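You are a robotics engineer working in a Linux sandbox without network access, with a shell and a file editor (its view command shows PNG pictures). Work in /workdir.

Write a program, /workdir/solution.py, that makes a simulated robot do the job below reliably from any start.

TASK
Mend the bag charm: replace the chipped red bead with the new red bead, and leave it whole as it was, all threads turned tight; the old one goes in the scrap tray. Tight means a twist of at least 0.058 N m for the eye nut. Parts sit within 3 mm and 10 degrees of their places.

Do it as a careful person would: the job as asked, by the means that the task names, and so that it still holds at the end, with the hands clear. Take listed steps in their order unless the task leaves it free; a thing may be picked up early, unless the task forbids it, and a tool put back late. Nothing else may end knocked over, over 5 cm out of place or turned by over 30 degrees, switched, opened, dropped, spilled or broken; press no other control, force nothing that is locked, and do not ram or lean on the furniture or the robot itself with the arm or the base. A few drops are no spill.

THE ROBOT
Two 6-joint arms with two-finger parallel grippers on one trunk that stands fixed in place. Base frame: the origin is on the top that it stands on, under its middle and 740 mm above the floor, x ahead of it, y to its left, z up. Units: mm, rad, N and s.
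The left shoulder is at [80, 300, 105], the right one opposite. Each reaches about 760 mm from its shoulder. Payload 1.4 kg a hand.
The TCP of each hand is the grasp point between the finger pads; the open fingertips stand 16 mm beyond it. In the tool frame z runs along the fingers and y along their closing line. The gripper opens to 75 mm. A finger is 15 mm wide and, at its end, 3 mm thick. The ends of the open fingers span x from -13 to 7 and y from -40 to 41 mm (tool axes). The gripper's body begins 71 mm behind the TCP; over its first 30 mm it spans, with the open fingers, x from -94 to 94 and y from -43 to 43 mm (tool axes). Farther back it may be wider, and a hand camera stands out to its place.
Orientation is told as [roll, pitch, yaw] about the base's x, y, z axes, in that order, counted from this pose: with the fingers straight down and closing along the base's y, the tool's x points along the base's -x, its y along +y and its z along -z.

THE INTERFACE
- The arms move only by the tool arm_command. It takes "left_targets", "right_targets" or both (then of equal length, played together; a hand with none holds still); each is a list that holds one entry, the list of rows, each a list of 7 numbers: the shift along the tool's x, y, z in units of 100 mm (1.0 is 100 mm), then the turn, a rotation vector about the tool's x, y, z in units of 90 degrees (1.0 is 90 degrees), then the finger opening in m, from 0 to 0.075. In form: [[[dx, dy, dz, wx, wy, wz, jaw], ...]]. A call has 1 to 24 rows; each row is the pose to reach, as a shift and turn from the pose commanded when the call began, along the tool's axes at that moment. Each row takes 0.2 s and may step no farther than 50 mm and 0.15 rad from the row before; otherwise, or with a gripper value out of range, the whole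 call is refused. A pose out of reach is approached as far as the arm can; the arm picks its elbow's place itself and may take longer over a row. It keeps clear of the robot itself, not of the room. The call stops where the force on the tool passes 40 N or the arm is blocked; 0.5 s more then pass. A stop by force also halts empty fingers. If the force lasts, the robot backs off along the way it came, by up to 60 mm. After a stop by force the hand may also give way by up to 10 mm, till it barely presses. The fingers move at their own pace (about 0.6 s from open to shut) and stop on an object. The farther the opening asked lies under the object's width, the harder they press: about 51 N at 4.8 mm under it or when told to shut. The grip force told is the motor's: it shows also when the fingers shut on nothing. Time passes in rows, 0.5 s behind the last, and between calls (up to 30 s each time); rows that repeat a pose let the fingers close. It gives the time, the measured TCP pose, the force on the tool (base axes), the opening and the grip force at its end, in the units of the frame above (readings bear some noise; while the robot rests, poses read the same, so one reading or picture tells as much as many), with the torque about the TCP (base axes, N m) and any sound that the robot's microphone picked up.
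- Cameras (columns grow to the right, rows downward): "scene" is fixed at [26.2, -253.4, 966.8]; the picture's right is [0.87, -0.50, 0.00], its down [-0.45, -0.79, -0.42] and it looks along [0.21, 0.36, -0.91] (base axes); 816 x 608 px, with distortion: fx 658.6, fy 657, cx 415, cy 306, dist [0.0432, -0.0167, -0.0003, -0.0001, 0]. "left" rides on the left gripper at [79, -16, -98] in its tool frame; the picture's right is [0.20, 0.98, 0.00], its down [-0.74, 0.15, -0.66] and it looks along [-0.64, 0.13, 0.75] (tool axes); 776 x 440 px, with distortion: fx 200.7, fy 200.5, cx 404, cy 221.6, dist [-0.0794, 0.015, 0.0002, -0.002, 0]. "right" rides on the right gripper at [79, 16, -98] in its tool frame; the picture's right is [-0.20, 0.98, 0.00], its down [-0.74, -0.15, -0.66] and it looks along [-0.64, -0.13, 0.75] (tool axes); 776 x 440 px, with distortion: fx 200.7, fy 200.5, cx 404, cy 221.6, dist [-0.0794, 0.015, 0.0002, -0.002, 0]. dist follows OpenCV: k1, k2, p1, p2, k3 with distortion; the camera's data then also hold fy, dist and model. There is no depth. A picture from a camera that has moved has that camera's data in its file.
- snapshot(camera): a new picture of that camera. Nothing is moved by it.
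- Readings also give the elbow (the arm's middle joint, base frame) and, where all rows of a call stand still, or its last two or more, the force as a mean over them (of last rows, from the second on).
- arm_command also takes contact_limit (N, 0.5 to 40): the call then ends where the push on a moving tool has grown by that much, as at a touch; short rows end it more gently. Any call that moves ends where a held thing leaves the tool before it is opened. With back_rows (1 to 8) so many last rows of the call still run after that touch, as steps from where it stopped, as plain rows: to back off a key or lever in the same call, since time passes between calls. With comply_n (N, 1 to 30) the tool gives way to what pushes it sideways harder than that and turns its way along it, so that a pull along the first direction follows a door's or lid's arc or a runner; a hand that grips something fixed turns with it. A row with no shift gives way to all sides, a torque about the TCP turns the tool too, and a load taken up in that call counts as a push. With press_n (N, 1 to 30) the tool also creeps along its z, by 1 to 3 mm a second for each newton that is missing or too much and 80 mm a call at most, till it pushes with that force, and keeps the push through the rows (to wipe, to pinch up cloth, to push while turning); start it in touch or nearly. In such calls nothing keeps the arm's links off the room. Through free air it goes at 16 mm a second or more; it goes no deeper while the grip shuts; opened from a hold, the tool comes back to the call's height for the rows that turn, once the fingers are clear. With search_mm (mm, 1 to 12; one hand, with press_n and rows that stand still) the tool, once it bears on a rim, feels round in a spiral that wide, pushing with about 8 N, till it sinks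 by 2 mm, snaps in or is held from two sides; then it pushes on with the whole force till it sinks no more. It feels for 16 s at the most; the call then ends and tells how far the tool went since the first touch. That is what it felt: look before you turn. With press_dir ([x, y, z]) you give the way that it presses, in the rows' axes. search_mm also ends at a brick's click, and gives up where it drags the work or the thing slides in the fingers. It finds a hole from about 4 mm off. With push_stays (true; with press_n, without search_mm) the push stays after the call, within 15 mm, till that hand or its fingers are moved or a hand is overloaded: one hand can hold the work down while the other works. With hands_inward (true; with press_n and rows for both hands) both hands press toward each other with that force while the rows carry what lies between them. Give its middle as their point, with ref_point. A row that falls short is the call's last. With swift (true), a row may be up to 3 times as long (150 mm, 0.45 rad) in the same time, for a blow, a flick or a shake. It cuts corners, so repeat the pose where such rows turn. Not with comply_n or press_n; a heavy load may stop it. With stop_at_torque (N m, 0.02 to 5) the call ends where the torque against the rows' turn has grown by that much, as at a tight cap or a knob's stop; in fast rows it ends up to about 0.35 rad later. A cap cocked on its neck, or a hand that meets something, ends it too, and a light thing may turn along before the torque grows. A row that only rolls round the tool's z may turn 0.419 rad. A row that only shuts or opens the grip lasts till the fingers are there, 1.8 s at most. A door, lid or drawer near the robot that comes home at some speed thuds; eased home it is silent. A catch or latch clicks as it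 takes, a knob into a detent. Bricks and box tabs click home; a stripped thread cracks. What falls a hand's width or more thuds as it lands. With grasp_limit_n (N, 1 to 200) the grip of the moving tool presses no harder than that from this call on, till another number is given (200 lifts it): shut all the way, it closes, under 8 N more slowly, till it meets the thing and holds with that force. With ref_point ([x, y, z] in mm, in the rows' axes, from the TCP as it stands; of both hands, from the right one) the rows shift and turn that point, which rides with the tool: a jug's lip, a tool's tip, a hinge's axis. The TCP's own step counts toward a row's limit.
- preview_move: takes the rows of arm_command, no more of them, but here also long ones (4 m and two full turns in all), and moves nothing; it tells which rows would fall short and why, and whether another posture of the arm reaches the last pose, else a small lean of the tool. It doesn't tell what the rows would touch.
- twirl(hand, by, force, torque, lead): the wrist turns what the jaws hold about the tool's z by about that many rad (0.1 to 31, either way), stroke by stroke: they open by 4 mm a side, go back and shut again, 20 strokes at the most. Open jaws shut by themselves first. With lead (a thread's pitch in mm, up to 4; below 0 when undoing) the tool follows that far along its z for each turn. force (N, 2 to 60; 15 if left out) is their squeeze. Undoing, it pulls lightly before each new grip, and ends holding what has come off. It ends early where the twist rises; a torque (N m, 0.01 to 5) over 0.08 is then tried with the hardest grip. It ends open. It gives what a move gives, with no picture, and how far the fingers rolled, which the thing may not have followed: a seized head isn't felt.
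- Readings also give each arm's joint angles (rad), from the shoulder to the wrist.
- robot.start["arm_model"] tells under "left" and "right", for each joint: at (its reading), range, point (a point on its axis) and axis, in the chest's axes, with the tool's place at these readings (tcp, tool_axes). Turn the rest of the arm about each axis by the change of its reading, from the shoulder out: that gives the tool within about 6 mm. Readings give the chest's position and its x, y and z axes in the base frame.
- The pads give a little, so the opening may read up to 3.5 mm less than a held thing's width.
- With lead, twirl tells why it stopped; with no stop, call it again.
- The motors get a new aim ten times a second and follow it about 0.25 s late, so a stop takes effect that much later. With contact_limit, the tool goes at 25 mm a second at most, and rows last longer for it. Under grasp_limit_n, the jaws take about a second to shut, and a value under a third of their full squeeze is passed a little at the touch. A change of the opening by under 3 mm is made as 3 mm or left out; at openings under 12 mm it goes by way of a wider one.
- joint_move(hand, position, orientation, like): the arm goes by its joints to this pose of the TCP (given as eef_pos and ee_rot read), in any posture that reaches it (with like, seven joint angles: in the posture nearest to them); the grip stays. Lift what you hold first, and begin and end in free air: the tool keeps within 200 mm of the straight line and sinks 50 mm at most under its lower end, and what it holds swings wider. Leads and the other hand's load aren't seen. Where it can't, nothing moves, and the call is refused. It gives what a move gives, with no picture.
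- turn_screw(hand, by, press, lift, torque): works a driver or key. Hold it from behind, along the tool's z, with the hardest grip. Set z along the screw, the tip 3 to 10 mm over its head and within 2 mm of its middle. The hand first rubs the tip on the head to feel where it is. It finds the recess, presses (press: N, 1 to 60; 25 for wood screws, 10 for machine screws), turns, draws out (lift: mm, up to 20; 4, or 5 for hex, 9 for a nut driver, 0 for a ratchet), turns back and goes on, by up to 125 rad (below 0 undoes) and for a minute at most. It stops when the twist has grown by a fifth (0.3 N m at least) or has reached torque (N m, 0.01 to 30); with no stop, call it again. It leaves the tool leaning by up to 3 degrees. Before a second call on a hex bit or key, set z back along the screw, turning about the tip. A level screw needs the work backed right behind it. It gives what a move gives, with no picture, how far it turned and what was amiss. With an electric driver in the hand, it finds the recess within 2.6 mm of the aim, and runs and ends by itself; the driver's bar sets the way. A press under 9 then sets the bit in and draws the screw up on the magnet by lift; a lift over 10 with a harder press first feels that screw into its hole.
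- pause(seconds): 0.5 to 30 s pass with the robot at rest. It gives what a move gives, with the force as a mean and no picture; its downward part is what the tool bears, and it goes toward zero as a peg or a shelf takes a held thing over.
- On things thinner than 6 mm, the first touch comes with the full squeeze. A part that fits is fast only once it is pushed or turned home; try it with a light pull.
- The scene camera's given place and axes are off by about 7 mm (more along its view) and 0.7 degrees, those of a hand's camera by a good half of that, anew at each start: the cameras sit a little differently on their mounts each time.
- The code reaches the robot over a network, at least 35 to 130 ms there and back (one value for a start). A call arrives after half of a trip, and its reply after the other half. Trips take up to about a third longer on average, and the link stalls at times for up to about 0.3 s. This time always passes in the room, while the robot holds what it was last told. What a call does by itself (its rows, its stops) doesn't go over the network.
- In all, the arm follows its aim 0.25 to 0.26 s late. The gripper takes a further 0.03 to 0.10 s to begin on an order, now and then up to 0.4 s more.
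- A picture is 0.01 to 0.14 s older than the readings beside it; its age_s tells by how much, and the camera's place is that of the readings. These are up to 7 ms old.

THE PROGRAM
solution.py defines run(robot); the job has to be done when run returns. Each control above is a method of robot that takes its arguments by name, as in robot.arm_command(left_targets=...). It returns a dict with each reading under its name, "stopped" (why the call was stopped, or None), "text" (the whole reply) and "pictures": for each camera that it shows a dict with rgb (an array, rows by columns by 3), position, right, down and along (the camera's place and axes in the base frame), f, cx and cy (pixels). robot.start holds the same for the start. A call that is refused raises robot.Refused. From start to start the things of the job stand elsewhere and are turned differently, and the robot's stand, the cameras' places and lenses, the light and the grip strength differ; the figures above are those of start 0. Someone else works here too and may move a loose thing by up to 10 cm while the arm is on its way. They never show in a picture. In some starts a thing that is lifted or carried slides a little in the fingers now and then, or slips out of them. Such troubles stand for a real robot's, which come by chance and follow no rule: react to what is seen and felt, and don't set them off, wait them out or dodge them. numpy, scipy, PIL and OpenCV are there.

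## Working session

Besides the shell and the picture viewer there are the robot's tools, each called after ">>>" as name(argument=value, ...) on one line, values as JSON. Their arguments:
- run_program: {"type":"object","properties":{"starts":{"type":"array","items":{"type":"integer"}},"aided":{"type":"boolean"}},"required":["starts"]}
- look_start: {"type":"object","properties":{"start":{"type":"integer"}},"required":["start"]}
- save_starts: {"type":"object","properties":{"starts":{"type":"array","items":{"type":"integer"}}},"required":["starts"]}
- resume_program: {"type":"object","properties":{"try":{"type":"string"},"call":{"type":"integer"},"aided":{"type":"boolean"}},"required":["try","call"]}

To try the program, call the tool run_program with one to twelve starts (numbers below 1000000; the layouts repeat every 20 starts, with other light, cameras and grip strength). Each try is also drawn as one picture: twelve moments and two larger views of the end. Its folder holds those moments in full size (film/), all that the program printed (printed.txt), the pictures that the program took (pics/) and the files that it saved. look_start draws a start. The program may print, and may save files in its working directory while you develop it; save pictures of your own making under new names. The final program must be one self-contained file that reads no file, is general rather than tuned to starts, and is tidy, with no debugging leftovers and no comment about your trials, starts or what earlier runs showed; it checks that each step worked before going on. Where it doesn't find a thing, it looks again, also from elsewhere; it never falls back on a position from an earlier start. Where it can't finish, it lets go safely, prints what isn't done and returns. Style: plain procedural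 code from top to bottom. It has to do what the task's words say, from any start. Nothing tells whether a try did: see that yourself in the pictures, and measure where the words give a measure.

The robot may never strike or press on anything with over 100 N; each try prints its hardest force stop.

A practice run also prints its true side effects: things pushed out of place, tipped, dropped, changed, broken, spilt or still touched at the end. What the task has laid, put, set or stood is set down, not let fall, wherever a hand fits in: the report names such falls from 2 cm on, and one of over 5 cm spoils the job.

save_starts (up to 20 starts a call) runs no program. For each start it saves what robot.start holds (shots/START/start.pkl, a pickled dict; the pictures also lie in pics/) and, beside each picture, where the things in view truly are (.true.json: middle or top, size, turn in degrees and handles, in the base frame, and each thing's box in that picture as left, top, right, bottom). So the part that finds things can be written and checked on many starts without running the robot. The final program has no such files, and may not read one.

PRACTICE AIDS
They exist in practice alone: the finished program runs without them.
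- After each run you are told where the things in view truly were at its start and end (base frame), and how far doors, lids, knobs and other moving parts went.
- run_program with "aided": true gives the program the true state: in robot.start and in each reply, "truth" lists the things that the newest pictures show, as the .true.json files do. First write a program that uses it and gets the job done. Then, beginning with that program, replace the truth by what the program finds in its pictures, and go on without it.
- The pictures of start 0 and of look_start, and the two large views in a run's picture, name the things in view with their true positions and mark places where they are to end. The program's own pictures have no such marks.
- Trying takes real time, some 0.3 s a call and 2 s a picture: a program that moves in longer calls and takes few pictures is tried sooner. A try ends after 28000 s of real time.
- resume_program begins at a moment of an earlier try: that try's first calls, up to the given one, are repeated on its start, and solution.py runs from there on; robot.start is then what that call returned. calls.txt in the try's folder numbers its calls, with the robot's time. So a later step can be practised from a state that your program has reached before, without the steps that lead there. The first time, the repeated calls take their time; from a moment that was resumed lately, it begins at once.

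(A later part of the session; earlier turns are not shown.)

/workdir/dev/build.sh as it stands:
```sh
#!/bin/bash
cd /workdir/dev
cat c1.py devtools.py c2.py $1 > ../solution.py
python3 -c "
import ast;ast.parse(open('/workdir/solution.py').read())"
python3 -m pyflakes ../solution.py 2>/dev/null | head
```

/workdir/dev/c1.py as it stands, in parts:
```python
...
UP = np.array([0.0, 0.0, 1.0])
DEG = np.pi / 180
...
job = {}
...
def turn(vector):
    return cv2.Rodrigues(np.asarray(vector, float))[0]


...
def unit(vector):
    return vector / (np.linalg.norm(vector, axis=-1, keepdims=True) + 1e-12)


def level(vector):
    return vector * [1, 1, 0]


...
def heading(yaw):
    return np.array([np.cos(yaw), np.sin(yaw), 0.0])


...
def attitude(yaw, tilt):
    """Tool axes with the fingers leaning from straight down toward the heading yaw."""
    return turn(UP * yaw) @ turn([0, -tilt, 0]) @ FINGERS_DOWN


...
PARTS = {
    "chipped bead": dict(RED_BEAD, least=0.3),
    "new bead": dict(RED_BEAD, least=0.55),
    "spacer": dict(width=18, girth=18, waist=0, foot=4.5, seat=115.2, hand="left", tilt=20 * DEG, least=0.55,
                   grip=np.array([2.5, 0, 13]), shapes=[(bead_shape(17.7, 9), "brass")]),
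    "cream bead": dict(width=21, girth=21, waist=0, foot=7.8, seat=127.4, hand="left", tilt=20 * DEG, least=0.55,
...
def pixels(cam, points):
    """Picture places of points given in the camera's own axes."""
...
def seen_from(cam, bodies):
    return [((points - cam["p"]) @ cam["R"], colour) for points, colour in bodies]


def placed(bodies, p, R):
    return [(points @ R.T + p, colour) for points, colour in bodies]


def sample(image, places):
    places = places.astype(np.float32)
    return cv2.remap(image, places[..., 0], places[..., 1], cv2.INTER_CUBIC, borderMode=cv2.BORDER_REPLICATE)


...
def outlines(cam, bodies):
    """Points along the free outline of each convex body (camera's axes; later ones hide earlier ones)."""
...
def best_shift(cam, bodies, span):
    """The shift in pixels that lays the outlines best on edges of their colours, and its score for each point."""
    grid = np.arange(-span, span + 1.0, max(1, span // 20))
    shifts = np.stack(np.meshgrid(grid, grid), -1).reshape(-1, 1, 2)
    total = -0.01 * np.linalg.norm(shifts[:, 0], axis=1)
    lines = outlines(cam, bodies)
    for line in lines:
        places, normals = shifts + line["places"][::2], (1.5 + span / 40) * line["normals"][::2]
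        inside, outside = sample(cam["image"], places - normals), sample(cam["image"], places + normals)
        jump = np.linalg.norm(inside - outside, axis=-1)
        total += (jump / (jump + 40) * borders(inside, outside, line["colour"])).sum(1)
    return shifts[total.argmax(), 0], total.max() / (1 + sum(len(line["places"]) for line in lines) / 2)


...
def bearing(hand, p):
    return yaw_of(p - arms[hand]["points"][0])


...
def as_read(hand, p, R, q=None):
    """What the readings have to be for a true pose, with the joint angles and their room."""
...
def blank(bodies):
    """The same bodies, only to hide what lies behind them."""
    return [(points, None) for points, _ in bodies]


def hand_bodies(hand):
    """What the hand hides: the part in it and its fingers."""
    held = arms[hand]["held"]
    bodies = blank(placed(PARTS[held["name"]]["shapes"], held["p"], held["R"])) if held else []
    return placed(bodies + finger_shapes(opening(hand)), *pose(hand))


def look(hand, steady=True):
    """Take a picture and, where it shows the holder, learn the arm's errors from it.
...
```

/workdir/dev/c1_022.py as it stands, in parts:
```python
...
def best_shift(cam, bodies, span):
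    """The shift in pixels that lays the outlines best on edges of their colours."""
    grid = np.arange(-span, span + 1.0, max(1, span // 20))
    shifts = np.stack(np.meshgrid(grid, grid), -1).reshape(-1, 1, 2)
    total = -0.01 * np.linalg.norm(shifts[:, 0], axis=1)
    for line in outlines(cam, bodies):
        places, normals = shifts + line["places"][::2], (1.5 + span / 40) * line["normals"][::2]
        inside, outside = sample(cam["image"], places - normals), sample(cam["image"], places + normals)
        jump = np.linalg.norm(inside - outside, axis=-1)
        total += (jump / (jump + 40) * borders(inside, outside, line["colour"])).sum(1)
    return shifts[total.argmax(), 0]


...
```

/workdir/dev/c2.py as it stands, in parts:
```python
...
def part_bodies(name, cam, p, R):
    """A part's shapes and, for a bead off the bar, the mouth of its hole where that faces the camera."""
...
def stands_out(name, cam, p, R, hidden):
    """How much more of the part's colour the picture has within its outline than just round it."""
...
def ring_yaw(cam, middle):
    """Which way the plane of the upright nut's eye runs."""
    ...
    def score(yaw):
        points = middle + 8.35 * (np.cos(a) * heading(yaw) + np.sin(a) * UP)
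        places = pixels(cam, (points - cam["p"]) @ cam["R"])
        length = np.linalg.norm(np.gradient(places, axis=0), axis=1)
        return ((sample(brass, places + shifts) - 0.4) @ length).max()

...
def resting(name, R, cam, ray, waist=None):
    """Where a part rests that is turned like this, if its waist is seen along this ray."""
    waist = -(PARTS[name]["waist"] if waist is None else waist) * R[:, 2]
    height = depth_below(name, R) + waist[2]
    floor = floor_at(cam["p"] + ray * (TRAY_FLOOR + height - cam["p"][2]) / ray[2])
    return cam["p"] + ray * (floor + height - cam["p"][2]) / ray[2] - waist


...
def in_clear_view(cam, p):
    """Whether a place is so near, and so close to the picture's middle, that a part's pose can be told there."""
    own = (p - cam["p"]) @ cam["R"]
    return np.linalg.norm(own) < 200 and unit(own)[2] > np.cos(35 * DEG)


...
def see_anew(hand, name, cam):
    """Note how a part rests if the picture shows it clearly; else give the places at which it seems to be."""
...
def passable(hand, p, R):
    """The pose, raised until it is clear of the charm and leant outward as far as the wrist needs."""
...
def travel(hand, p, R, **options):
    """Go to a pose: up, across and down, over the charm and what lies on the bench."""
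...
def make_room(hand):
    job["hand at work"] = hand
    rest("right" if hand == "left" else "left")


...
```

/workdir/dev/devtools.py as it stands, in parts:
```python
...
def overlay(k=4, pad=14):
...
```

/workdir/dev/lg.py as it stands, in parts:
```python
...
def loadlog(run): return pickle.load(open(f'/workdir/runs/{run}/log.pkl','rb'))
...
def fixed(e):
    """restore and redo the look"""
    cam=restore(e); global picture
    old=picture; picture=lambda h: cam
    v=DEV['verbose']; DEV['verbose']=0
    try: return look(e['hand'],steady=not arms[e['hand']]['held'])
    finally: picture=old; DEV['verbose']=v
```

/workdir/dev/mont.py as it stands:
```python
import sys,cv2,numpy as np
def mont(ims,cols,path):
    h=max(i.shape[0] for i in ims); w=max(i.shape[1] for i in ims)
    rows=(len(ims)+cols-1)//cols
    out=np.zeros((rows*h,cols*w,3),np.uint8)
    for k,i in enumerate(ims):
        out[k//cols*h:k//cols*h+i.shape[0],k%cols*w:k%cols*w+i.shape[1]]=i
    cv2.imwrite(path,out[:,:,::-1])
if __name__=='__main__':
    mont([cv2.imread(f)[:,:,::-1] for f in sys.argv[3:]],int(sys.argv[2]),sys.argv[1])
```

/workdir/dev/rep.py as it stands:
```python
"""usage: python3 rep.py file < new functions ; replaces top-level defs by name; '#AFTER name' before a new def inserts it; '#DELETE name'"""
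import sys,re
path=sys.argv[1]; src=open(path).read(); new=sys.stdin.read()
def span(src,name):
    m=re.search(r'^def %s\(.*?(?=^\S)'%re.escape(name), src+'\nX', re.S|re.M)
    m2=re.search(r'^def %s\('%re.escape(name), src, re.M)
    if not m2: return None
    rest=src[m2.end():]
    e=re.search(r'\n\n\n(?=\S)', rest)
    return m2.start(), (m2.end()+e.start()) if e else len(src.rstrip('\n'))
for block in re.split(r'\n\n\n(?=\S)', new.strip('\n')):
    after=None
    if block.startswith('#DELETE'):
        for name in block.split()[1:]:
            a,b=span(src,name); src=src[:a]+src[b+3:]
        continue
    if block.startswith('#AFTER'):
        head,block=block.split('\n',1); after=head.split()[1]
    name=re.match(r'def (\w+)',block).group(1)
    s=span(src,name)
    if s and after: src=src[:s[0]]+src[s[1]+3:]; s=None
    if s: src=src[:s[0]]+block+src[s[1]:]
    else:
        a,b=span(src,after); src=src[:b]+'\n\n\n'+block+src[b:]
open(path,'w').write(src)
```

```bash
cd /workdir/dev; cat > ev3.py <<'EOF'
import sys,glob
exec(open('/workdir/dev/lg.py').read())
def say(*a): pass
ims=[]
real_fit=fit_part
LOG=[]
def fit_part(*a,**k):
    r=real_fit(*a,**k); 
    v,l,e,m=job['last_fit']; LOG.append((r,overlay(),[(x['colour'],int(mm.sum()),len(mm)) for x,mm in zip(l,m)])); return r
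def case(run,n,name,tag=''):
    e=[e for e in loadlog(run) if e['n']==n][0]; cam=fixed(e); known=job['loose'].pop(name,None)
    if known: job['last seen'][name]=known[0]
    LOG.clear(); see_anew(e['hand'],name,cam)
    k=5 if name=='eye nut' else 1
    st=max(LOG[:k],key=lambda x:x[0][2]); ly=max(LOG[k:k+5],key=lambda x:x[0][2]) if len(LOG)>k else st
    for (p,R,s),im,mm in (st,ly):
        print(run,n,name,(p-job['holder']).round(),R[:,2].round(2),round(s,2),mm); ims.append(cv2.resize(im,None,fx=.55,fy=.55))
case('022_start21',270,'spacer');case('022_start35',256,'spacer');case('020_start27',196,'cream bead');case('022_start28',251,'new bead');case('020_start27',230,'chipped bead');case('022_start33',240,'cream bead')
mont(ims,4,'/tmp/m.png')
EOF
python3 ev3.py
```

```text
022_start21 270 spacer [ 27. 179.   9.] [ 0. -0.  1.] 0.73 [('brass', 49, 72), ('hole', 20, 21)]
022_start21 270 spacer [ 25. 182.  12.] [ 0.52 -0.84  0.17] 0.86 [('brass', 62, 71)]
022_start35 256 spacer [ 43. 187.   8.] [ 0.01 -0.    1.  ] 0.81 [('brass', 57, 73), ('hole', 20, 21)]
022_start35 256 spacer [ 40. 189.  11.] [ 0.98 -0.21  0.08] 0.92 [('brass', 67, 72)]
020_start27 196 cream bead [ 78. 166.  10.] [ 0. -0.  1.] 0.77 [('cream', 38, 53), ('hole', 15, 15)]
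020_start27 196 cream bead [ 72. 169.  14.] [-0.2  -0.56  0.8 ] 0.91 [('cream', 49, 53)]
022_start28 251 new bead [ -39. -125.   14.] [-0. -0.  1.] 0.83 [('red', 89, 111), ('hole', 20, 20)]
022_start28 251 new bead [ -40. -128.   16.] [ 0.79 -0.6   0.1 ] 0.91 [('red', 104, 113)]
020_start27 230 chipped bead [-105.   -4.   15.] [-0. -0.  1.] 0.43 [('red', 52, 103), ('hole', 0, 18)]
020_start27 230 chipped bead [-109.   -6.   19.] [-0.26  0.85  0.46] 0.62 [('red', 66, 106)]
022_start33 240 cream bead [  22. -141.   12.] [0. 0. 1.] 0.35 [('cream', 26, 60), ('hole', 0, 13)]
022_start33 240 cream bead [  19. -147.   16.] [-0.3   0.38  0.88] 0.52 [('cream', 32, 61)]
```

View /tmp/m.png

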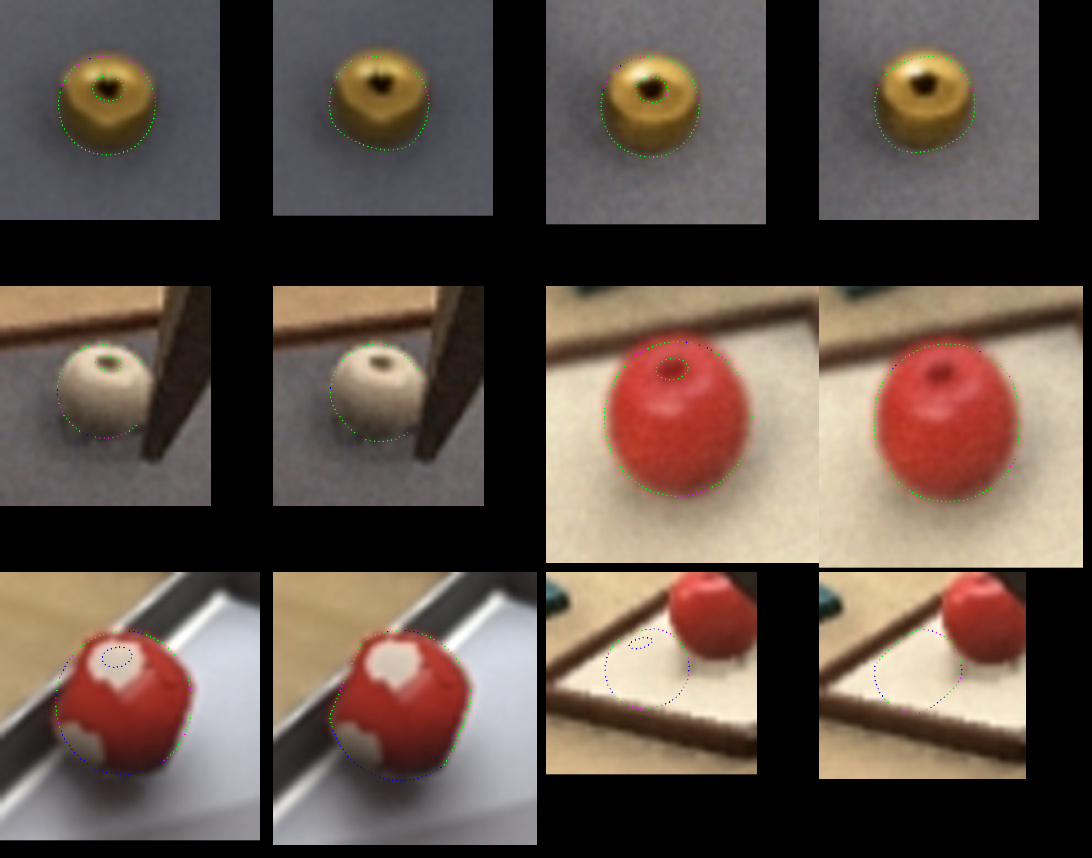

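```bash
cd /workdir/dev; python3 - <<'EOF'
s=open('c1.py').read()
s=s.replace('''and its score for each point."""''','''and its score."""''')
s=s.replace('''    lines = outlines(cam, bodies)
    for line in lines:
        places, normals = shifts''','''    for line in outlines(cam, bodies):
        places, normals = shifts''')
s=s.replace('''total.max() / (1 + sum(len(line["places"]) for line in lines) / 2)''','total.max()')
open('c1.py','w').write(s)
EOF
python3 rep.py c2.py <<'EOF'
def fit_any_way(name, cam, ray, hidden):
    """The pose, standing or lying, that best explains a patch, and the share of its outline that is borne out."""
    screens = seen_from(cam, blank(hidden))

    def view(p, R):
        return seen_from(cam, placed(part_bodies(name, cam, p, R), p, R)) + screens

    def evidence(fit):
        p, R, share = fit
        return (share - 0.15) * sum(len(line["places"]) for line in outlines(cam, view(p, R)))

    fits = []
    for waist in np.arange(PARTS[name]["waist"], -1, -4):
        p = resting(name, np.eye(3), cam, ray, waist)
        R = turn(UP * ring_yaw(cam, p)) if name == "eye nut" else np.eye(3)
        fits.append(fit_part(name, cam, p, R, [5, 5, 2.5, 1, 1, 25], hidden))
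    standing = max(fits, key=evidence)
    if standing[2] > 0.85:
        return standing
    leans, rolls = ((90,), (-35, 0, 35)) if name == "eye nut" else ((45, 68, 90), (0,))
    ways = [Rotation.from_euler("ZXZ", (yaw, lean, roll), degrees=True).as_matrix()
            for yaw in range(0, 360, 20) for lean in leans for roll in rolls]
    ways = [(resting(name, R, cam, ray), R) for R in ways]
    ways = sorted(ways, key=lambda way: -best_shift(cam, view(*way), 7)[1])[:6]
    p, R, share = max((fit_part(name, cam, *way, [4, 4, 2.5, 10, 10, 10], hidden) for way in ways), key=evidence)
    if name != "eye nut" and R[2, 2] < 0:
        R = R * [1, -1, -1]
    if R[2, 2] < np.cos(30 * DEG) and evidence((p, R, share)) > 1.1 * evidence(standing):
        return p, R, share
    return standing
EOF
cat > ev4.py <<'EOF'
import sys,glob,time
exec(open('/workdir/dev/lg.py').read())
def say(*a): pass
ims=[]; C=[]
def dev_candidate(name,cam,p,R,share,hidden): C.append((p,R,share,stands_out(name,cam,p,R,hidden),in_clear_view(cam,p)))
for run in ('023_start41','023_start43','023_start46','023_start53'):
  for e in loadlog(run):
    tag=e['job'].get('tag')
    if not isinstance(tag,tuple): continue
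    name,tp=tag; cam=fixed(e); job['loose']={}; job['last seen'][name]=tp; C.clear(); t=time.time()
    see_anew(e['hand'],name,cam)
    print(run[-2:],e['n'],name,'true',(tp-job['holder']).round(),'noted' if name in job['loose'] else '-','%.1fs'%(time.time()-t))
    for p,R,s,so,cl in C[:2]: print('      ',(p-PARTS[name]['waist']*.36*R[:,2]-tp).round(1),R[:,2].round(2),round(s,2),round(so,2),cl)
    if C:
        p,R=C[0][:2]; fit_part(name,cam,p,R,[.01]*6,hand_bodies(e['hand'])); im=cv2.resize(overlay(),None,fx=.45,fy=.45); cv2.putText(im,'%s %d'%(run[-2:],e['n']),(3,14),0,.5,(0,255,0),1); ims.append(im)
mont(ims,6,'/tmp/m.png')
EOF
python3 ev4.py
```

```text
41 216 eye nut true [14. 72. 16.] noted 0.2s
       [-3.4  1.9  1.4] [0.   0.01 1.  ] 0.88 0.77 True
41 218 eye nut true [14. 72. 16.] noted 0.4s
       [-3.3  0.5  1.9] [ 0. -0.  1.] 0.76 0.58 True
41 220 cream bead true [ 20. 116.  12.] noted 0.1s
       [-3.9  1.  -1.2] [ 0. -0.  1.] 0.93 0.89 True
41 222 cream bead true [ 20. 116.  12.] noted 0.1s
       [-3.7  0.7 -0.9] [0.01 0.   1.  ] 0.94 0.9 True
41 224 spacer true [-19.  84.   8.] noted 0.3s
       [-5.3  1.5  2.9] [0.47 0.87 0.15] 0.89 0.77 True
41 226 spacer true [-19.  84.   8.] noted 0.2s
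       [-3.8 -0.2  1.8] [0.39 0.89 0.23] 0.7 0.83 True
41 237 chipped bead true [ 15. -96.  17.] noted 0.3s
       [ 3.6  0.4 -2.6] [-0.6  -0.59  0.54] 0.7 0.76 True
41 239 chipped bead true [ 15. -96.  17.] noted 0.3s
       [ 23.6 -16.9  -0.1] [-0.81  0.22  0.54] 0.67 0.79 True
41 241 new bead true [  35. -114.   17.] noted 0.3s
       [ 3.6  1.  -0.6] [0. 0. 1.] 0.69 0.76 True
41 243 new bead true [  35. -114.   17.] noted 0.3s
       [3.2 0.8 0.4] [-0.84  0.14  0.53] 0.64 0.79 True
43 210 eye nut true [ 5. 78.  8.] noted 0.5s
       [-3.3  0.3 -1.5] [0.24 0.97 0.01] 0.59 0.88 True
43 212 eye nut true [ 5. 78.  8.] noted 0.5s
       [-4.  -0.5  1.1] [ 0.3   0.95 -0.05] 0.63 0.78 True
43 214 spacer true [ 3. 47. 13.] - 0.9s
       [-1.7  0.8 -1.1] [0. 0. 1.] 0.71 0.6 False
       [-4.7 22.7 -3.3] [-0.9  -0.2   0.39] 0.48 0.71 False
43 216 spacer true [ 3. 47. 13.] - 0.8s
       [-2.4  0.7  1.6] [-0.53 -0.11  0.84] 0.47 0.47 False
       [-4.4 21.4 -2.4] [ 0.67 -0.36  0.65] 0.61 0.7 False
53 220 eye nut true [-23.  65.  10.] noted 0.5s
       [1.9 1.3 2.3] [-0.61 -0.78  0.12] 0.74 0.77 True
53 222 eye nut true [-23.  65.  10.] - 0.9s
       [ 3.   0.8 -1.7] [-0.67 -0.72  0.15] 0.76 0.78 False
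       [-65.7  74.5   7.2] [-0.   -0.01  1.  ] 0.47 0.84 False
53 224 cream bead true [23. 83.  8.] noted 0.0s
       [ 3.5 -0.7 -0.9] [ 0. -0.  1.] 0.86 0.76 True
53 226 cream bead true [23. 83.  8.] noted 0.3s
       [ 3.9 -0.5 -1.5] [0. 0. 1.] 0.76 0.9 True
53 237 chipped bead true [  25. -123.   16.] noted 0.3s
       [-4.  -0.9  0.9] [-0.51 -0.63  0.58] 0.71 0.78 True
53 239 chipped bead true [  25. -123.   16.] noted 0.3s
       [-5.  -0.6  0.6] [ 0.56 -0.83  0.05] 0.71 0.75 True
53 241 new bead true [  59. -136.   16.] noted 0.0s
       [-3.8 -1.6 -0.9] [-0.01  0.    1.  ] 0.91 0.88 True
53 243 new bead true [  59. -136.   16.] noted 0.1s
       [-4.6 -0.7 -1.7] [-0.   -0.01  1.  ] 0.94 0.91 True
```

View /tmp/m.png

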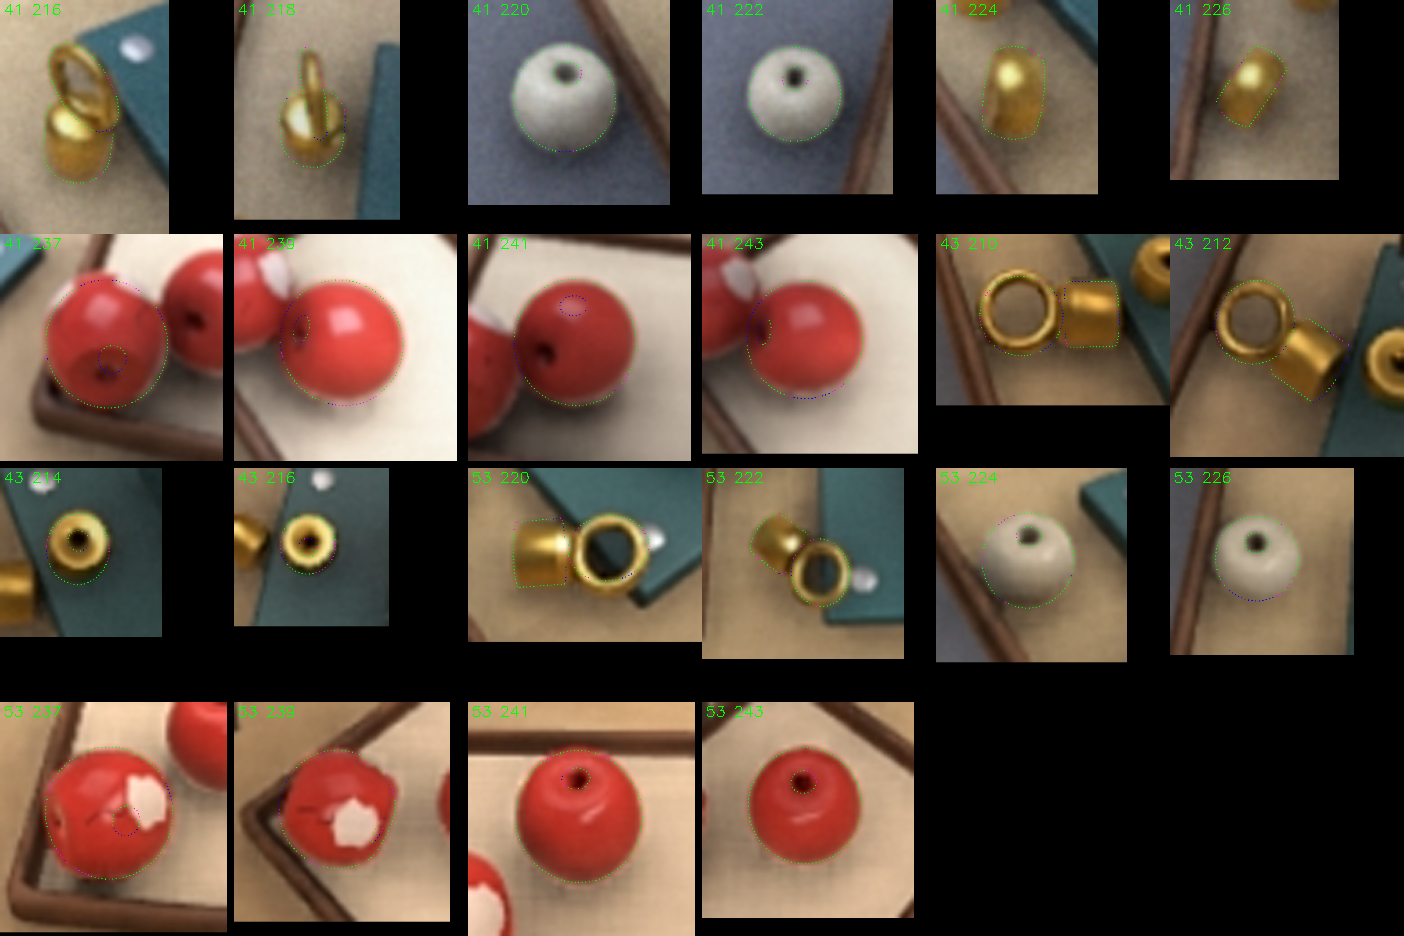

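```bash
cd /workdir/dev; python3 rep.py c2.py <<'EOF'
#AFTER patches
def turned_by_hole(name, cam, p):
    """How a bead is turned if the darkest small spot on it is its hole."""
    grey = cam["image"].sum(2) + 15
    darkness = 1 - cv2.GaussianBlur(grey, (0, 0), 0.8) / cv2.morphologyEx(grey, cv2.MORPH_CLOSE, np.ones((9, 9)))
    angles = np.mgrid[0:360:4, 0:120:4].reshape(2, -1).T
    ways = Rotation.from_euler("ZX", angles, degrees=True).as_matrix()
    ways = ways[ways[:, :, 2] @ unit(cam["p"] - p) > 0.35]
    mouths = p + PARTS[name]["foot"] * ways[:, :, 2]
    return ways[sample(darkness, pixels(cam, (mouths - cam["p"]) @ cam["R"])[None]).argmax()]


def fit_any_way(name, cam, ray, hidden):
    """The pose, standing or lying, that best explains a patch, and the share of its outline that is borne out."""
    screens = seen_from(cam, blank(hidden))

    def view(p, R):
        return seen_from(cam, placed(part_bodies(name, cam, p, R), p, R)) + screens

    def evidence(fit):
        p, R, share = fit
        return (share - 0.15) * sum(len(line["places"]) for line in outlines(cam, view(p, R)))

    fits = []
    for waist in np.arange(PARTS[name]["waist"], -1, -4):
        p = resting(name, np.eye(3), cam, ray, waist)
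        R = turn(UP * ring_yaw(cam, p)) if name == "eye nut" else np.eye(3)
        fits.append(fit_part(name, cam, p, R, [5, 5, 2.5, 1, 1, 25], hidden))
    standing = max(fits, key=evidence)
    leans, rolls = ((90,), (-35, 0, 35)) if name == "eye nut" else ((45, 68, 90), (0,))
    ways = [Rotation.from_euler("ZXZ", (yaw, lean, roll), degrees=True).as_matrix()
            for yaw in range(0, 360, 20) for lean in leans for roll in rolls]
    ways = [(resting(name, R, cam, ray), R) for R in ways]
    ways = sorted(ways, key=lambda way: -best_shift(cam, view(*way), 7)[1])[:6]
    lead = 1.1
    if name != "eye nut":
        ways.append((standing[0], turned_by_hole(name, cam, standing[0])))
        lead = 1.3 if ways[-1][1][2, 2] > np.cos(25 * DEG) else 0.9
    p, R, share = max((fit_part(name, cam, *way, [4, 4, 2.5, 10, 10, 10], hidden) for way in ways), key=evidence)
    if name != "eye nut" and R[2, 2] < 0:
        R = R * [1, -1, -1]
    if R[2, 2] < np.cos(25 * DEG) and evidence((p, R, share)) > lead * evidence(standing):
        return p, R, share
    return standing
EOF
python3 ev4.py | grep -A1 "bead\|spacer" | grep -v "^--"; time python3 ev2.py && python3 ev2r.py
```

```text
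41 220 cream bead true [ 20. 116.  12.] noted 0.3s
       [-3.9  1.  -1.2] [ 0. -0.  1.] 0.93 0.89 True
41 222 cream bead true [ 20. 116.  12.] noted 0.3s
       [-3.7  0.7 -0.9] [0.01 0.   1.  ] 0.94 0.9 True
41 224 spacer true [-19.  84.   8.] noted 0.3s
       [-5.3  1.5  2.9] [0.47 0.87 0.15] 0.89 0.77 True
41 226 spacer true [-19.  84.   8.] noted 0.3s
       [-3.8 -0.2  1.8] [0.39 0.89 0.23] 0.7 0.83 True
41 237 chipped bead true [ 15. -96.  17.] noted 0.3s
       [ 3.6  0.4 -2.6] [-0.6  -0.59  0.54] 0.7 0.76 True
41 239 chipped bead true [ 15. -96.  17.] noted 0.4s
       [ 23.6 -16.9  -0.1] [-0.81  0.22  0.54] 0.67 0.79 True
41 241 new bead true [  35. -114.   17.] noted 0.4s
       [2.9 0.5 0.4] [-0.89  0.07  0.45] 0.79 0.75 True
41 243 new bead true [  35. -114.   17.] noted 0.3s
       [3.2 0.8 0.4] [-0.84  0.14  0.53] 0.64 0.79 True
43 214 spacer true [ 3. 47. 13.] - 0.9s
       [-1.7  0.8 -1.1] [0. 0. 1.] 0.71 0.6 False
43 216 spacer true [ 3. 47. 13.] - 0.8s
       [-2.4  0.7  1.6] [-0.53 -0.11  0.84] 0.47 0.47 False
53 224 cream bead true [23. 83.  8.] noted 0.3s
       [ 3.5 -0.7 -0.9] [ 0. -0.  1.] 0.86 0.76 True
53 226 cream bead true [23. 83.  8.] noted 0.3s
       [ 3.9 -0.5 -1.5] [0. 0. 1.] 0.76 0.9 True
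53 237 chipped bead true [  25. -123.   16.] noted 0.3s
       [-4.  -0.9  0.9] [-0.51 -0.63  0.58] 0.71 0.78 True
53 239 chipped bead true [  25. -123.   16.] noted 0.3s
       [-5.  -0.6  0.6] [ 0.56 -0.83  0.05] 0.71 0.75 True
53 241 new bead true [  59. -136.   16.] noted 0.3s
       [-3.8 -1.6 -0.9] [-0.01  0.    1.  ] 0.91 0.88 True
53 243 new bead true [  59. -136.   16.] noted 0.3s
       [-4.6 -0.7 -1.7] [-0.   -0.01  1.  ] 0.94 0.91 True
eye nut clear true 132 missed 0 far true ok 50 / 54 far false ok 10
  share [0.55 0.64 0.73 0.77] out [0.35 0.42 0.58 0.62] hole [-1. -1. -1. -1.] lying 0
  clear false accepted 0
spacer clear true 28 missed 0 far true ok 9 / 19 far false ok 1
  share [0.73 0.74 0.8  0.83] out [0.44 0.48 0.62 0.7 ] hole [0.52 0.68 0.85 0.95] lying 0
  clear false accepted 0
cream bead clear true 34 missed 4 far true ok 63 / 69 far false ok 25
  share [0.74 0.76 0.8  0.85] out [0.69 0.72 0.87 0.91] hole [0.76 0.81 0.86 0.95] lying 0
  clear false accepted 0
   miss 25 274 177 [  58. -102.   12.]
   miss 25 276 173 [  58. -102.   12.]
   miss 25 278 173 [  58. -102.   12.]
   miss 25 280 176 [ 74. 323.   2.]
new bead clear true 14 missed 0 far true ok 86 / 90 far false ok 1
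  share [0.81 0.82 0.87 0.93] out [0.83 0.85 0.88 0.89] hole [0.86 0.86 0.9  0.93] lying 0
  clear false accepted 0
chipped bead clear true 14 missed 0 far true ok 6 / 6 far false ok 7
  share [0.38 0.41 0.46 0.57] out [0.57 0.57 0.58 0.6 ] hole [-1.   -0.29  0.51  0.84] lying 1
   lying 27 230 [  0.61   0.61  63.95 178.09  -1.  ] [-109.   -6.   19.]
  clear false accepted 0
real	3m49.102s
user	6m20.356s
sys	0m8.784s
```

View /tmp/m.png

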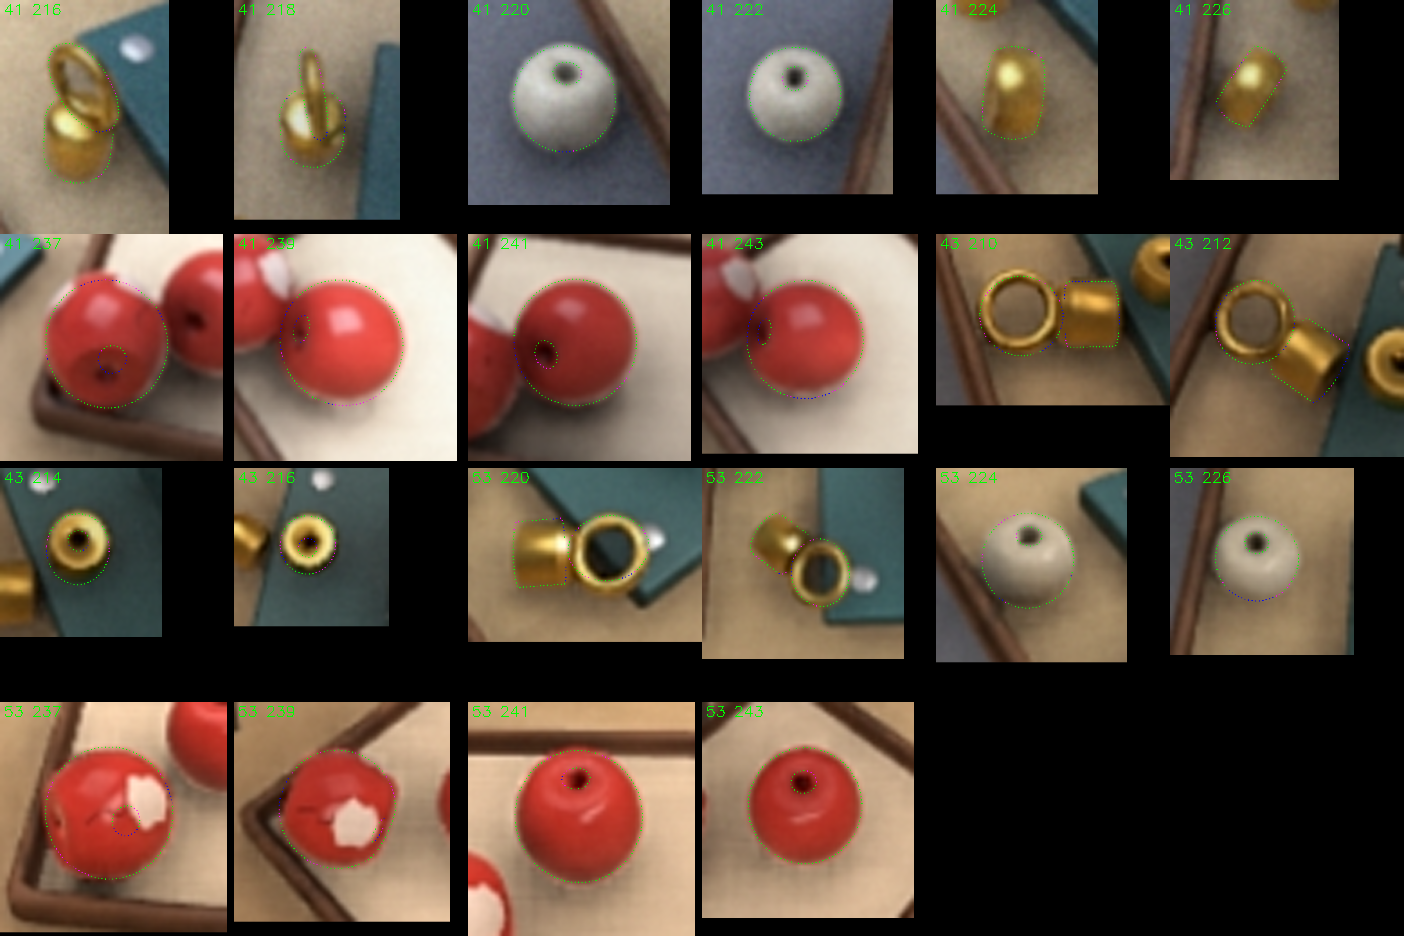

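```bash
cd /workdir/dev; python3 rep.py c2.py <<'EOF'
def look_down_on(hand, point, height, swerve=0.0):
    """Look at a place on the bench, from a side on which the charm lets the hand come down to this height."""
    make_room(hand)
    yaws = bearing(hand, point) + swerve + np.array([0, 25, -25, 50, -50, 75, -75]) * DEG
    views = [passable(hand, level(point) - 15 * heading(yaw) + height * UP, attitude(yaw, 14 * DEG)) for yaw in yaws]
    travel(hand, *min(views, key=lambda view: (as_read(hand, *view)[3] < 0, view[0][2])), jaw=60)
    return look(hand)
EOF
bash build.sh
```

```text
(no output)
```

>>> run_program(starts=[40,47,45,56])

```text
start 40: the program ran to its end; ended at 608 s after 429 calls; force stops 0; side effects: none; picture: runs/024_start40/film.png
truly, at the start (base frame, mm): wooden bead middle [205.0, 100.0, 50.0], turned -90.0 degrees; turquoise bead middle [205.0, 100.0, 69.0], turned -90.0 degrees; brass spacer bead middle [205.0, 100.0, 83.0], turned -90.0 degrees; red bead middle [263.0, -41.0, 16.0], turned -116.0 degrees; brass spacer bead middle [205.0, 100.0, 115.0], turned -90.0 degrees; cream bead middle [205.0, 100.0, 128.0], turned -90.0 degrees; eye nut middle [205.0, 100.0, 152.0], turned -90.0 degrees; chipped red bead middle [205.0, 100.0, 99.0], turned -90.0 degrees; charm scrap top [230.0, -160.0, 4.0], turned -90.0 degrees; bead sorting tray middle [235.0, 295.0, 5.0], turned -90.0 degrees; scrap tray middle [230.0, -160.0, 9.0], turned -90.0 degrees; leaflet middle [577.0, 100.0, 203.0], turned -90.0 degrees; charm bar middle [205.0, 100.0, 80.0], turned -90.0 degrees; new bead tray middle [263.0, -41.0, 5.0], turned -116.0 degrees
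truly, at the end (base frame, mm): wooden bead middle [205.0, 100.0, 50.0], turned -91.0 degrees; turquoise bead middle [205.0, 100.0, 69.0], turned -91.0 degrees; brass spacer bead middle [205.0, 100.0, 83.0], turned -91.0 degrees; red bead middle [205.0, 100.0, 99.0], turned -143.0 degrees; brass spacer bead middle [205.0, 100.0, 115.0], turned -87.0 degrees; cream bead middle [205.0, 100.0, 128.0], turned -87.0 degrees; eye nut middle [205.0, 100.0, 152.0], turned -95.0 degrees; chipped red bead middle [234.0, -152.0, 16.0], turned -84.0 degrees; charm scrap top [230.0, -160.0, 4.0], turned -90.0 degrees; bead sorting tray middle [236.0, 297.0, 5.0], turned -90.0 degrees; scrap tray middle [230.0, -160.0, 9.0], turned -90.0 degrees; charm bar middle [205.0, 100.0, 80.0], turned -92.0 degrees; new bead tray middle [263.0, -41.0, 5.0], turned -116.0 degrees; leaflet middle [577.0, 100.0, 203.0], turned -90.0 degrees
Setback: the cream bead has swung in the fingers.
The eye nut is down on its seat and took a twist of 0.22 N m.
The charm is mended, and the chipped bead lies in the scrap tray.

start 47: the program ran to its end; ended at 599 s after 429 calls; force stops 0; side effects: none; picture: runs/024_start47/film.png
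truly, at the start (base frame, mm): wooden bead middle [255.0, 100.0, 50.0], turned -90.0 degrees; turquoise bead middle [255.0, 100.0, 69.0], turned -90.0 degrees; brass spacer bead middle [255.0, 100.0, 83.0], turned -90.0 degrees; red bead middle [330.0, -32.0, 16.0], turned -88.0 degrees; brass spacer bead middle [255.0, 100.0, 115.0], turned -90.0 degrees; cream bead middle [255.0, 100.0, 128.0], turned -90.0 degrees; eye nut middle [255.0, 100.0, 152.0], turned -90.0 degrees; chipped red bead middle [255.0, 100.0, 99.0], turned -90.0 degrees; charm scrap top [151.0, 65.0, 4.0], turned 173.0 degrees; bead sorting tray middle [285.0, 295.0, 5.0], turned -90.0 degrees; charm bar middle [255.0, 100.0, 80.0], turned -90.0 degrees; new bead tray middle [330.0, -32.0, 5.0], turned -88.0 degrees; leaflet middle [627.0, 100.0, 203.0], turned -90.0 degrees; scrap tray middle [151.0, 65.0, 9.0], turned 173.0 degrees
truly, at the end (base frame, mm): wooden bead middle [254.0, 100.0, 50.0], turned -90.0 degrees; turquoise bead middle [254.0, 100.0, 69.0], turned -90.0 degrees; brass spacer bead middle [254.0, 100.0, 83.0], turned -91.0 degrees; red bead middle [255.0, 100.0, 99.0], turned -121.0 degrees; brass spacer bead middle [255.0, 100.0, 115.0], turned -91.0 degrees; cream bead middle [255.0, 100.0, 128.0], turned -114.0 degrees; eye nut middle [255.0, 100.0, 152.0], turned -73.0 degrees; chipped red bead middle [128.0, 71.0, 16.0], turned -101.0 degrees; charm scrap top [151.0, 65.0, 4.0], turned 173.0 degrees; bead sorting tray middle [285.0, 295.0, 5.0], turned -90.0 degrees; charm bar middle [255.0, 100.0, 80.0], turned -92.0 degrees; scrap tray middle [151.0, 65.0, 9.0], turned 173.0 degrees; new bead tray middle [330.0, -32.0, 5.0], turned -88.0 degrees; leaflet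 middle [627.0, 100.0, 203.0], turned -90.0 degrees
The eye nut is down on its seat and took a twist of 0.18 N m.
The charm is mended, and the chipped bead lies in the scrap tray.

start 45: the program ran to its end; ended at 605 s after 438 calls; force stops 0; side effects: none; picture: runs/024_start45/film.png
truly, at the start (base frame, mm): wooden bead middle [255.0, 150.0, 50.0], turned -90.0 degrees; turquoise bead middle [255.0, 150.0, 69.0], turned -90.0 degrees; brass spacer bead middle [255.0, 150.0, 83.0], turned -90.0 degrees; red bead middle [301.0, 12.0, 16.0], turned -66.0 degrees; brass spacer bead middle [255.0, 150.0, 115.0], turned -90.0 degrees; cream bead middle [255.0, 150.0, 128.0], turned -90.0 degrees; eye nut middle [255.0, 150.0, 152.0], turned -90.0 degrees; chipped red bead middle [255.0, 150.0, 99.0], turned -90.0 degrees; charm scrap top [280.0, -110.0, 4.0], turned -90.0 degrees; bead sorting tray middle [285.0, 345.0, 5.0], turned -90.0 degrees; charm bar middle [255.0, 150.0, 80.0], turned -90.0 degrees; scrap tray middle [280.0, -110.0, 9.0], turned -90.0 degrees; leaflet middle [615.0, 172.0, 203.0], turned -90.0 degrees; new bead tray middle [301.0, 12.0, 5.0], turned -66.0 degrees
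truly, at the end (base frame, mm): wooden bead middle [255.0, 150.0, 50.0], turned -98.0 degrees; turquoise bead middle [255.0, 150.0, 69.0], turned -98.0 degrees; brass spacer bead middle [255.0, 150.0, 83.0], turned -99.0 degrees; red bead middle [255.0, 150.0, 99.0], turned -105.0 degrees; brass spacer bead middle [255.0, 150.0, 115.0], turned -101.0 degrees; cream bead middle [255.0, 150.0, 128.0], turned -140.0 degrees; eye nut middle [255.0, 150.0, 152.0], turned -69.0 degrees; chipped red bead middle [285.0, -100.0, 16.0], turned -71.0 degrees; charm scrap top [280.0, -110.0, 4.0], turned -90.0 degrees; bead sorting tray middle [285.0, 345.0, 5.0], turned -90.0 degrees; charm bar middle [255.0, 150.0, 80.0], turned -92.0 degrees; scrap tray middle [280.0, -110.0, 9.0], turned -90.0 degrees; leaflet middle [615.0, 172.0, 203.0], turned -90.0 degrees; new bead tray middle [301.0, 12.0, 5.0], turned -65.0 degrees
Setback: the cream bead is no longer where it was seen.
Setback: the cream bead has swung in the fingers.
The eye nut is down on its seat and took a twist of 0.13 N m.
The charm is mended, and the chipped bead lies in the scrap tray.

start 56: the program ran to its end; ended at 567 s after 424 calls; force stops 0; side effects: none; picture: runs/024_start56/film.png
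truly, at the start (base frame, mm): wooden bead middle [255.0, 50.0, 50.0], turned -90.0 degrees; turquoise bead middle [255.0, 50.0, 69.0], turned -90.0 degrees; brass spacer bead middle [255.0, 50.0, 83.0], turned -90.0 degrees; red bead middle [289.0, -72.0, 16.0], turned -71.0 degrees; brass spacer bead middle [255.0, 50.0, 115.0], turned -90.0 degrees; cream bead middle [255.0, 50.0, 128.0], turned -90.0 degrees; eye nut middle [255.0, 50.0, 152.0], turned -90.0 degrees; chipped red bead middle [255.0, 50.0, 99.0], turned -90.0 degrees; charm scrap top [280.0, -210.0, 4.0], turned -90.0 degrees; bead sorting tray middle [285.0, 245.0, 5.0], turned -90.0 degrees; scrap tray middle [280.0, -210.0, 9.0], turned -90.0 degrees; new bead tray middle [289.0, -72.0, 5.0], turned -71.0 degrees; charm bar middle [255.0, 50.0, 80.0], turned -90.0 degrees; leaflet middle [627.0, 50.0, 203.0], turned -90.0 degrees
truly, at the end (base frame, mm): wooden bead middle [255.0, 50.0, 50.0], turned -90.0 degrees; turquoise bead middle [255.0, 50.0, 69.0], turned -90.0 degrees; brass spacer bead middle [255.0, 50.0, 83.0], turned -90.0 degrees; red bead middle [255.0, 50.0, 99.0], turned -105.0 degrees; brass spacer bead middle [255.0, 50.0, 115.0], turned -82.0 degrees; cream bead middle [255.0, 50.0, 128.0], turned -87.0 degrees; eye nut middle [255.0, 50.0, 152.0], turned -84.0 degrees; chipped red bead middle [284.0, -205.0, 16.0], turned -84.0 degrees; charm scrap top [280.0, -210.0, 4.0], turned -90.0 degrees; bead sorting tray middle [285.0, 244.0, 5.0], turned -90.0 degrees; scrap tray middle [280.0, -210.0, 9.0], turned -90.0 degrees; new bead tray middle [289.0, -72.0, 5.0], turned -71.0 degrees; charm bar middle [255.0, 50.0, 80.0], turned -91.0 degrees; leaflet middle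 [627.0, 50.0, 203.0], turned -90.0 degrees
The eye nut is down on its seat and took a twist of 0.17 N m.
The charm is mended, and the chipped bead lies in the scrap tray.
```

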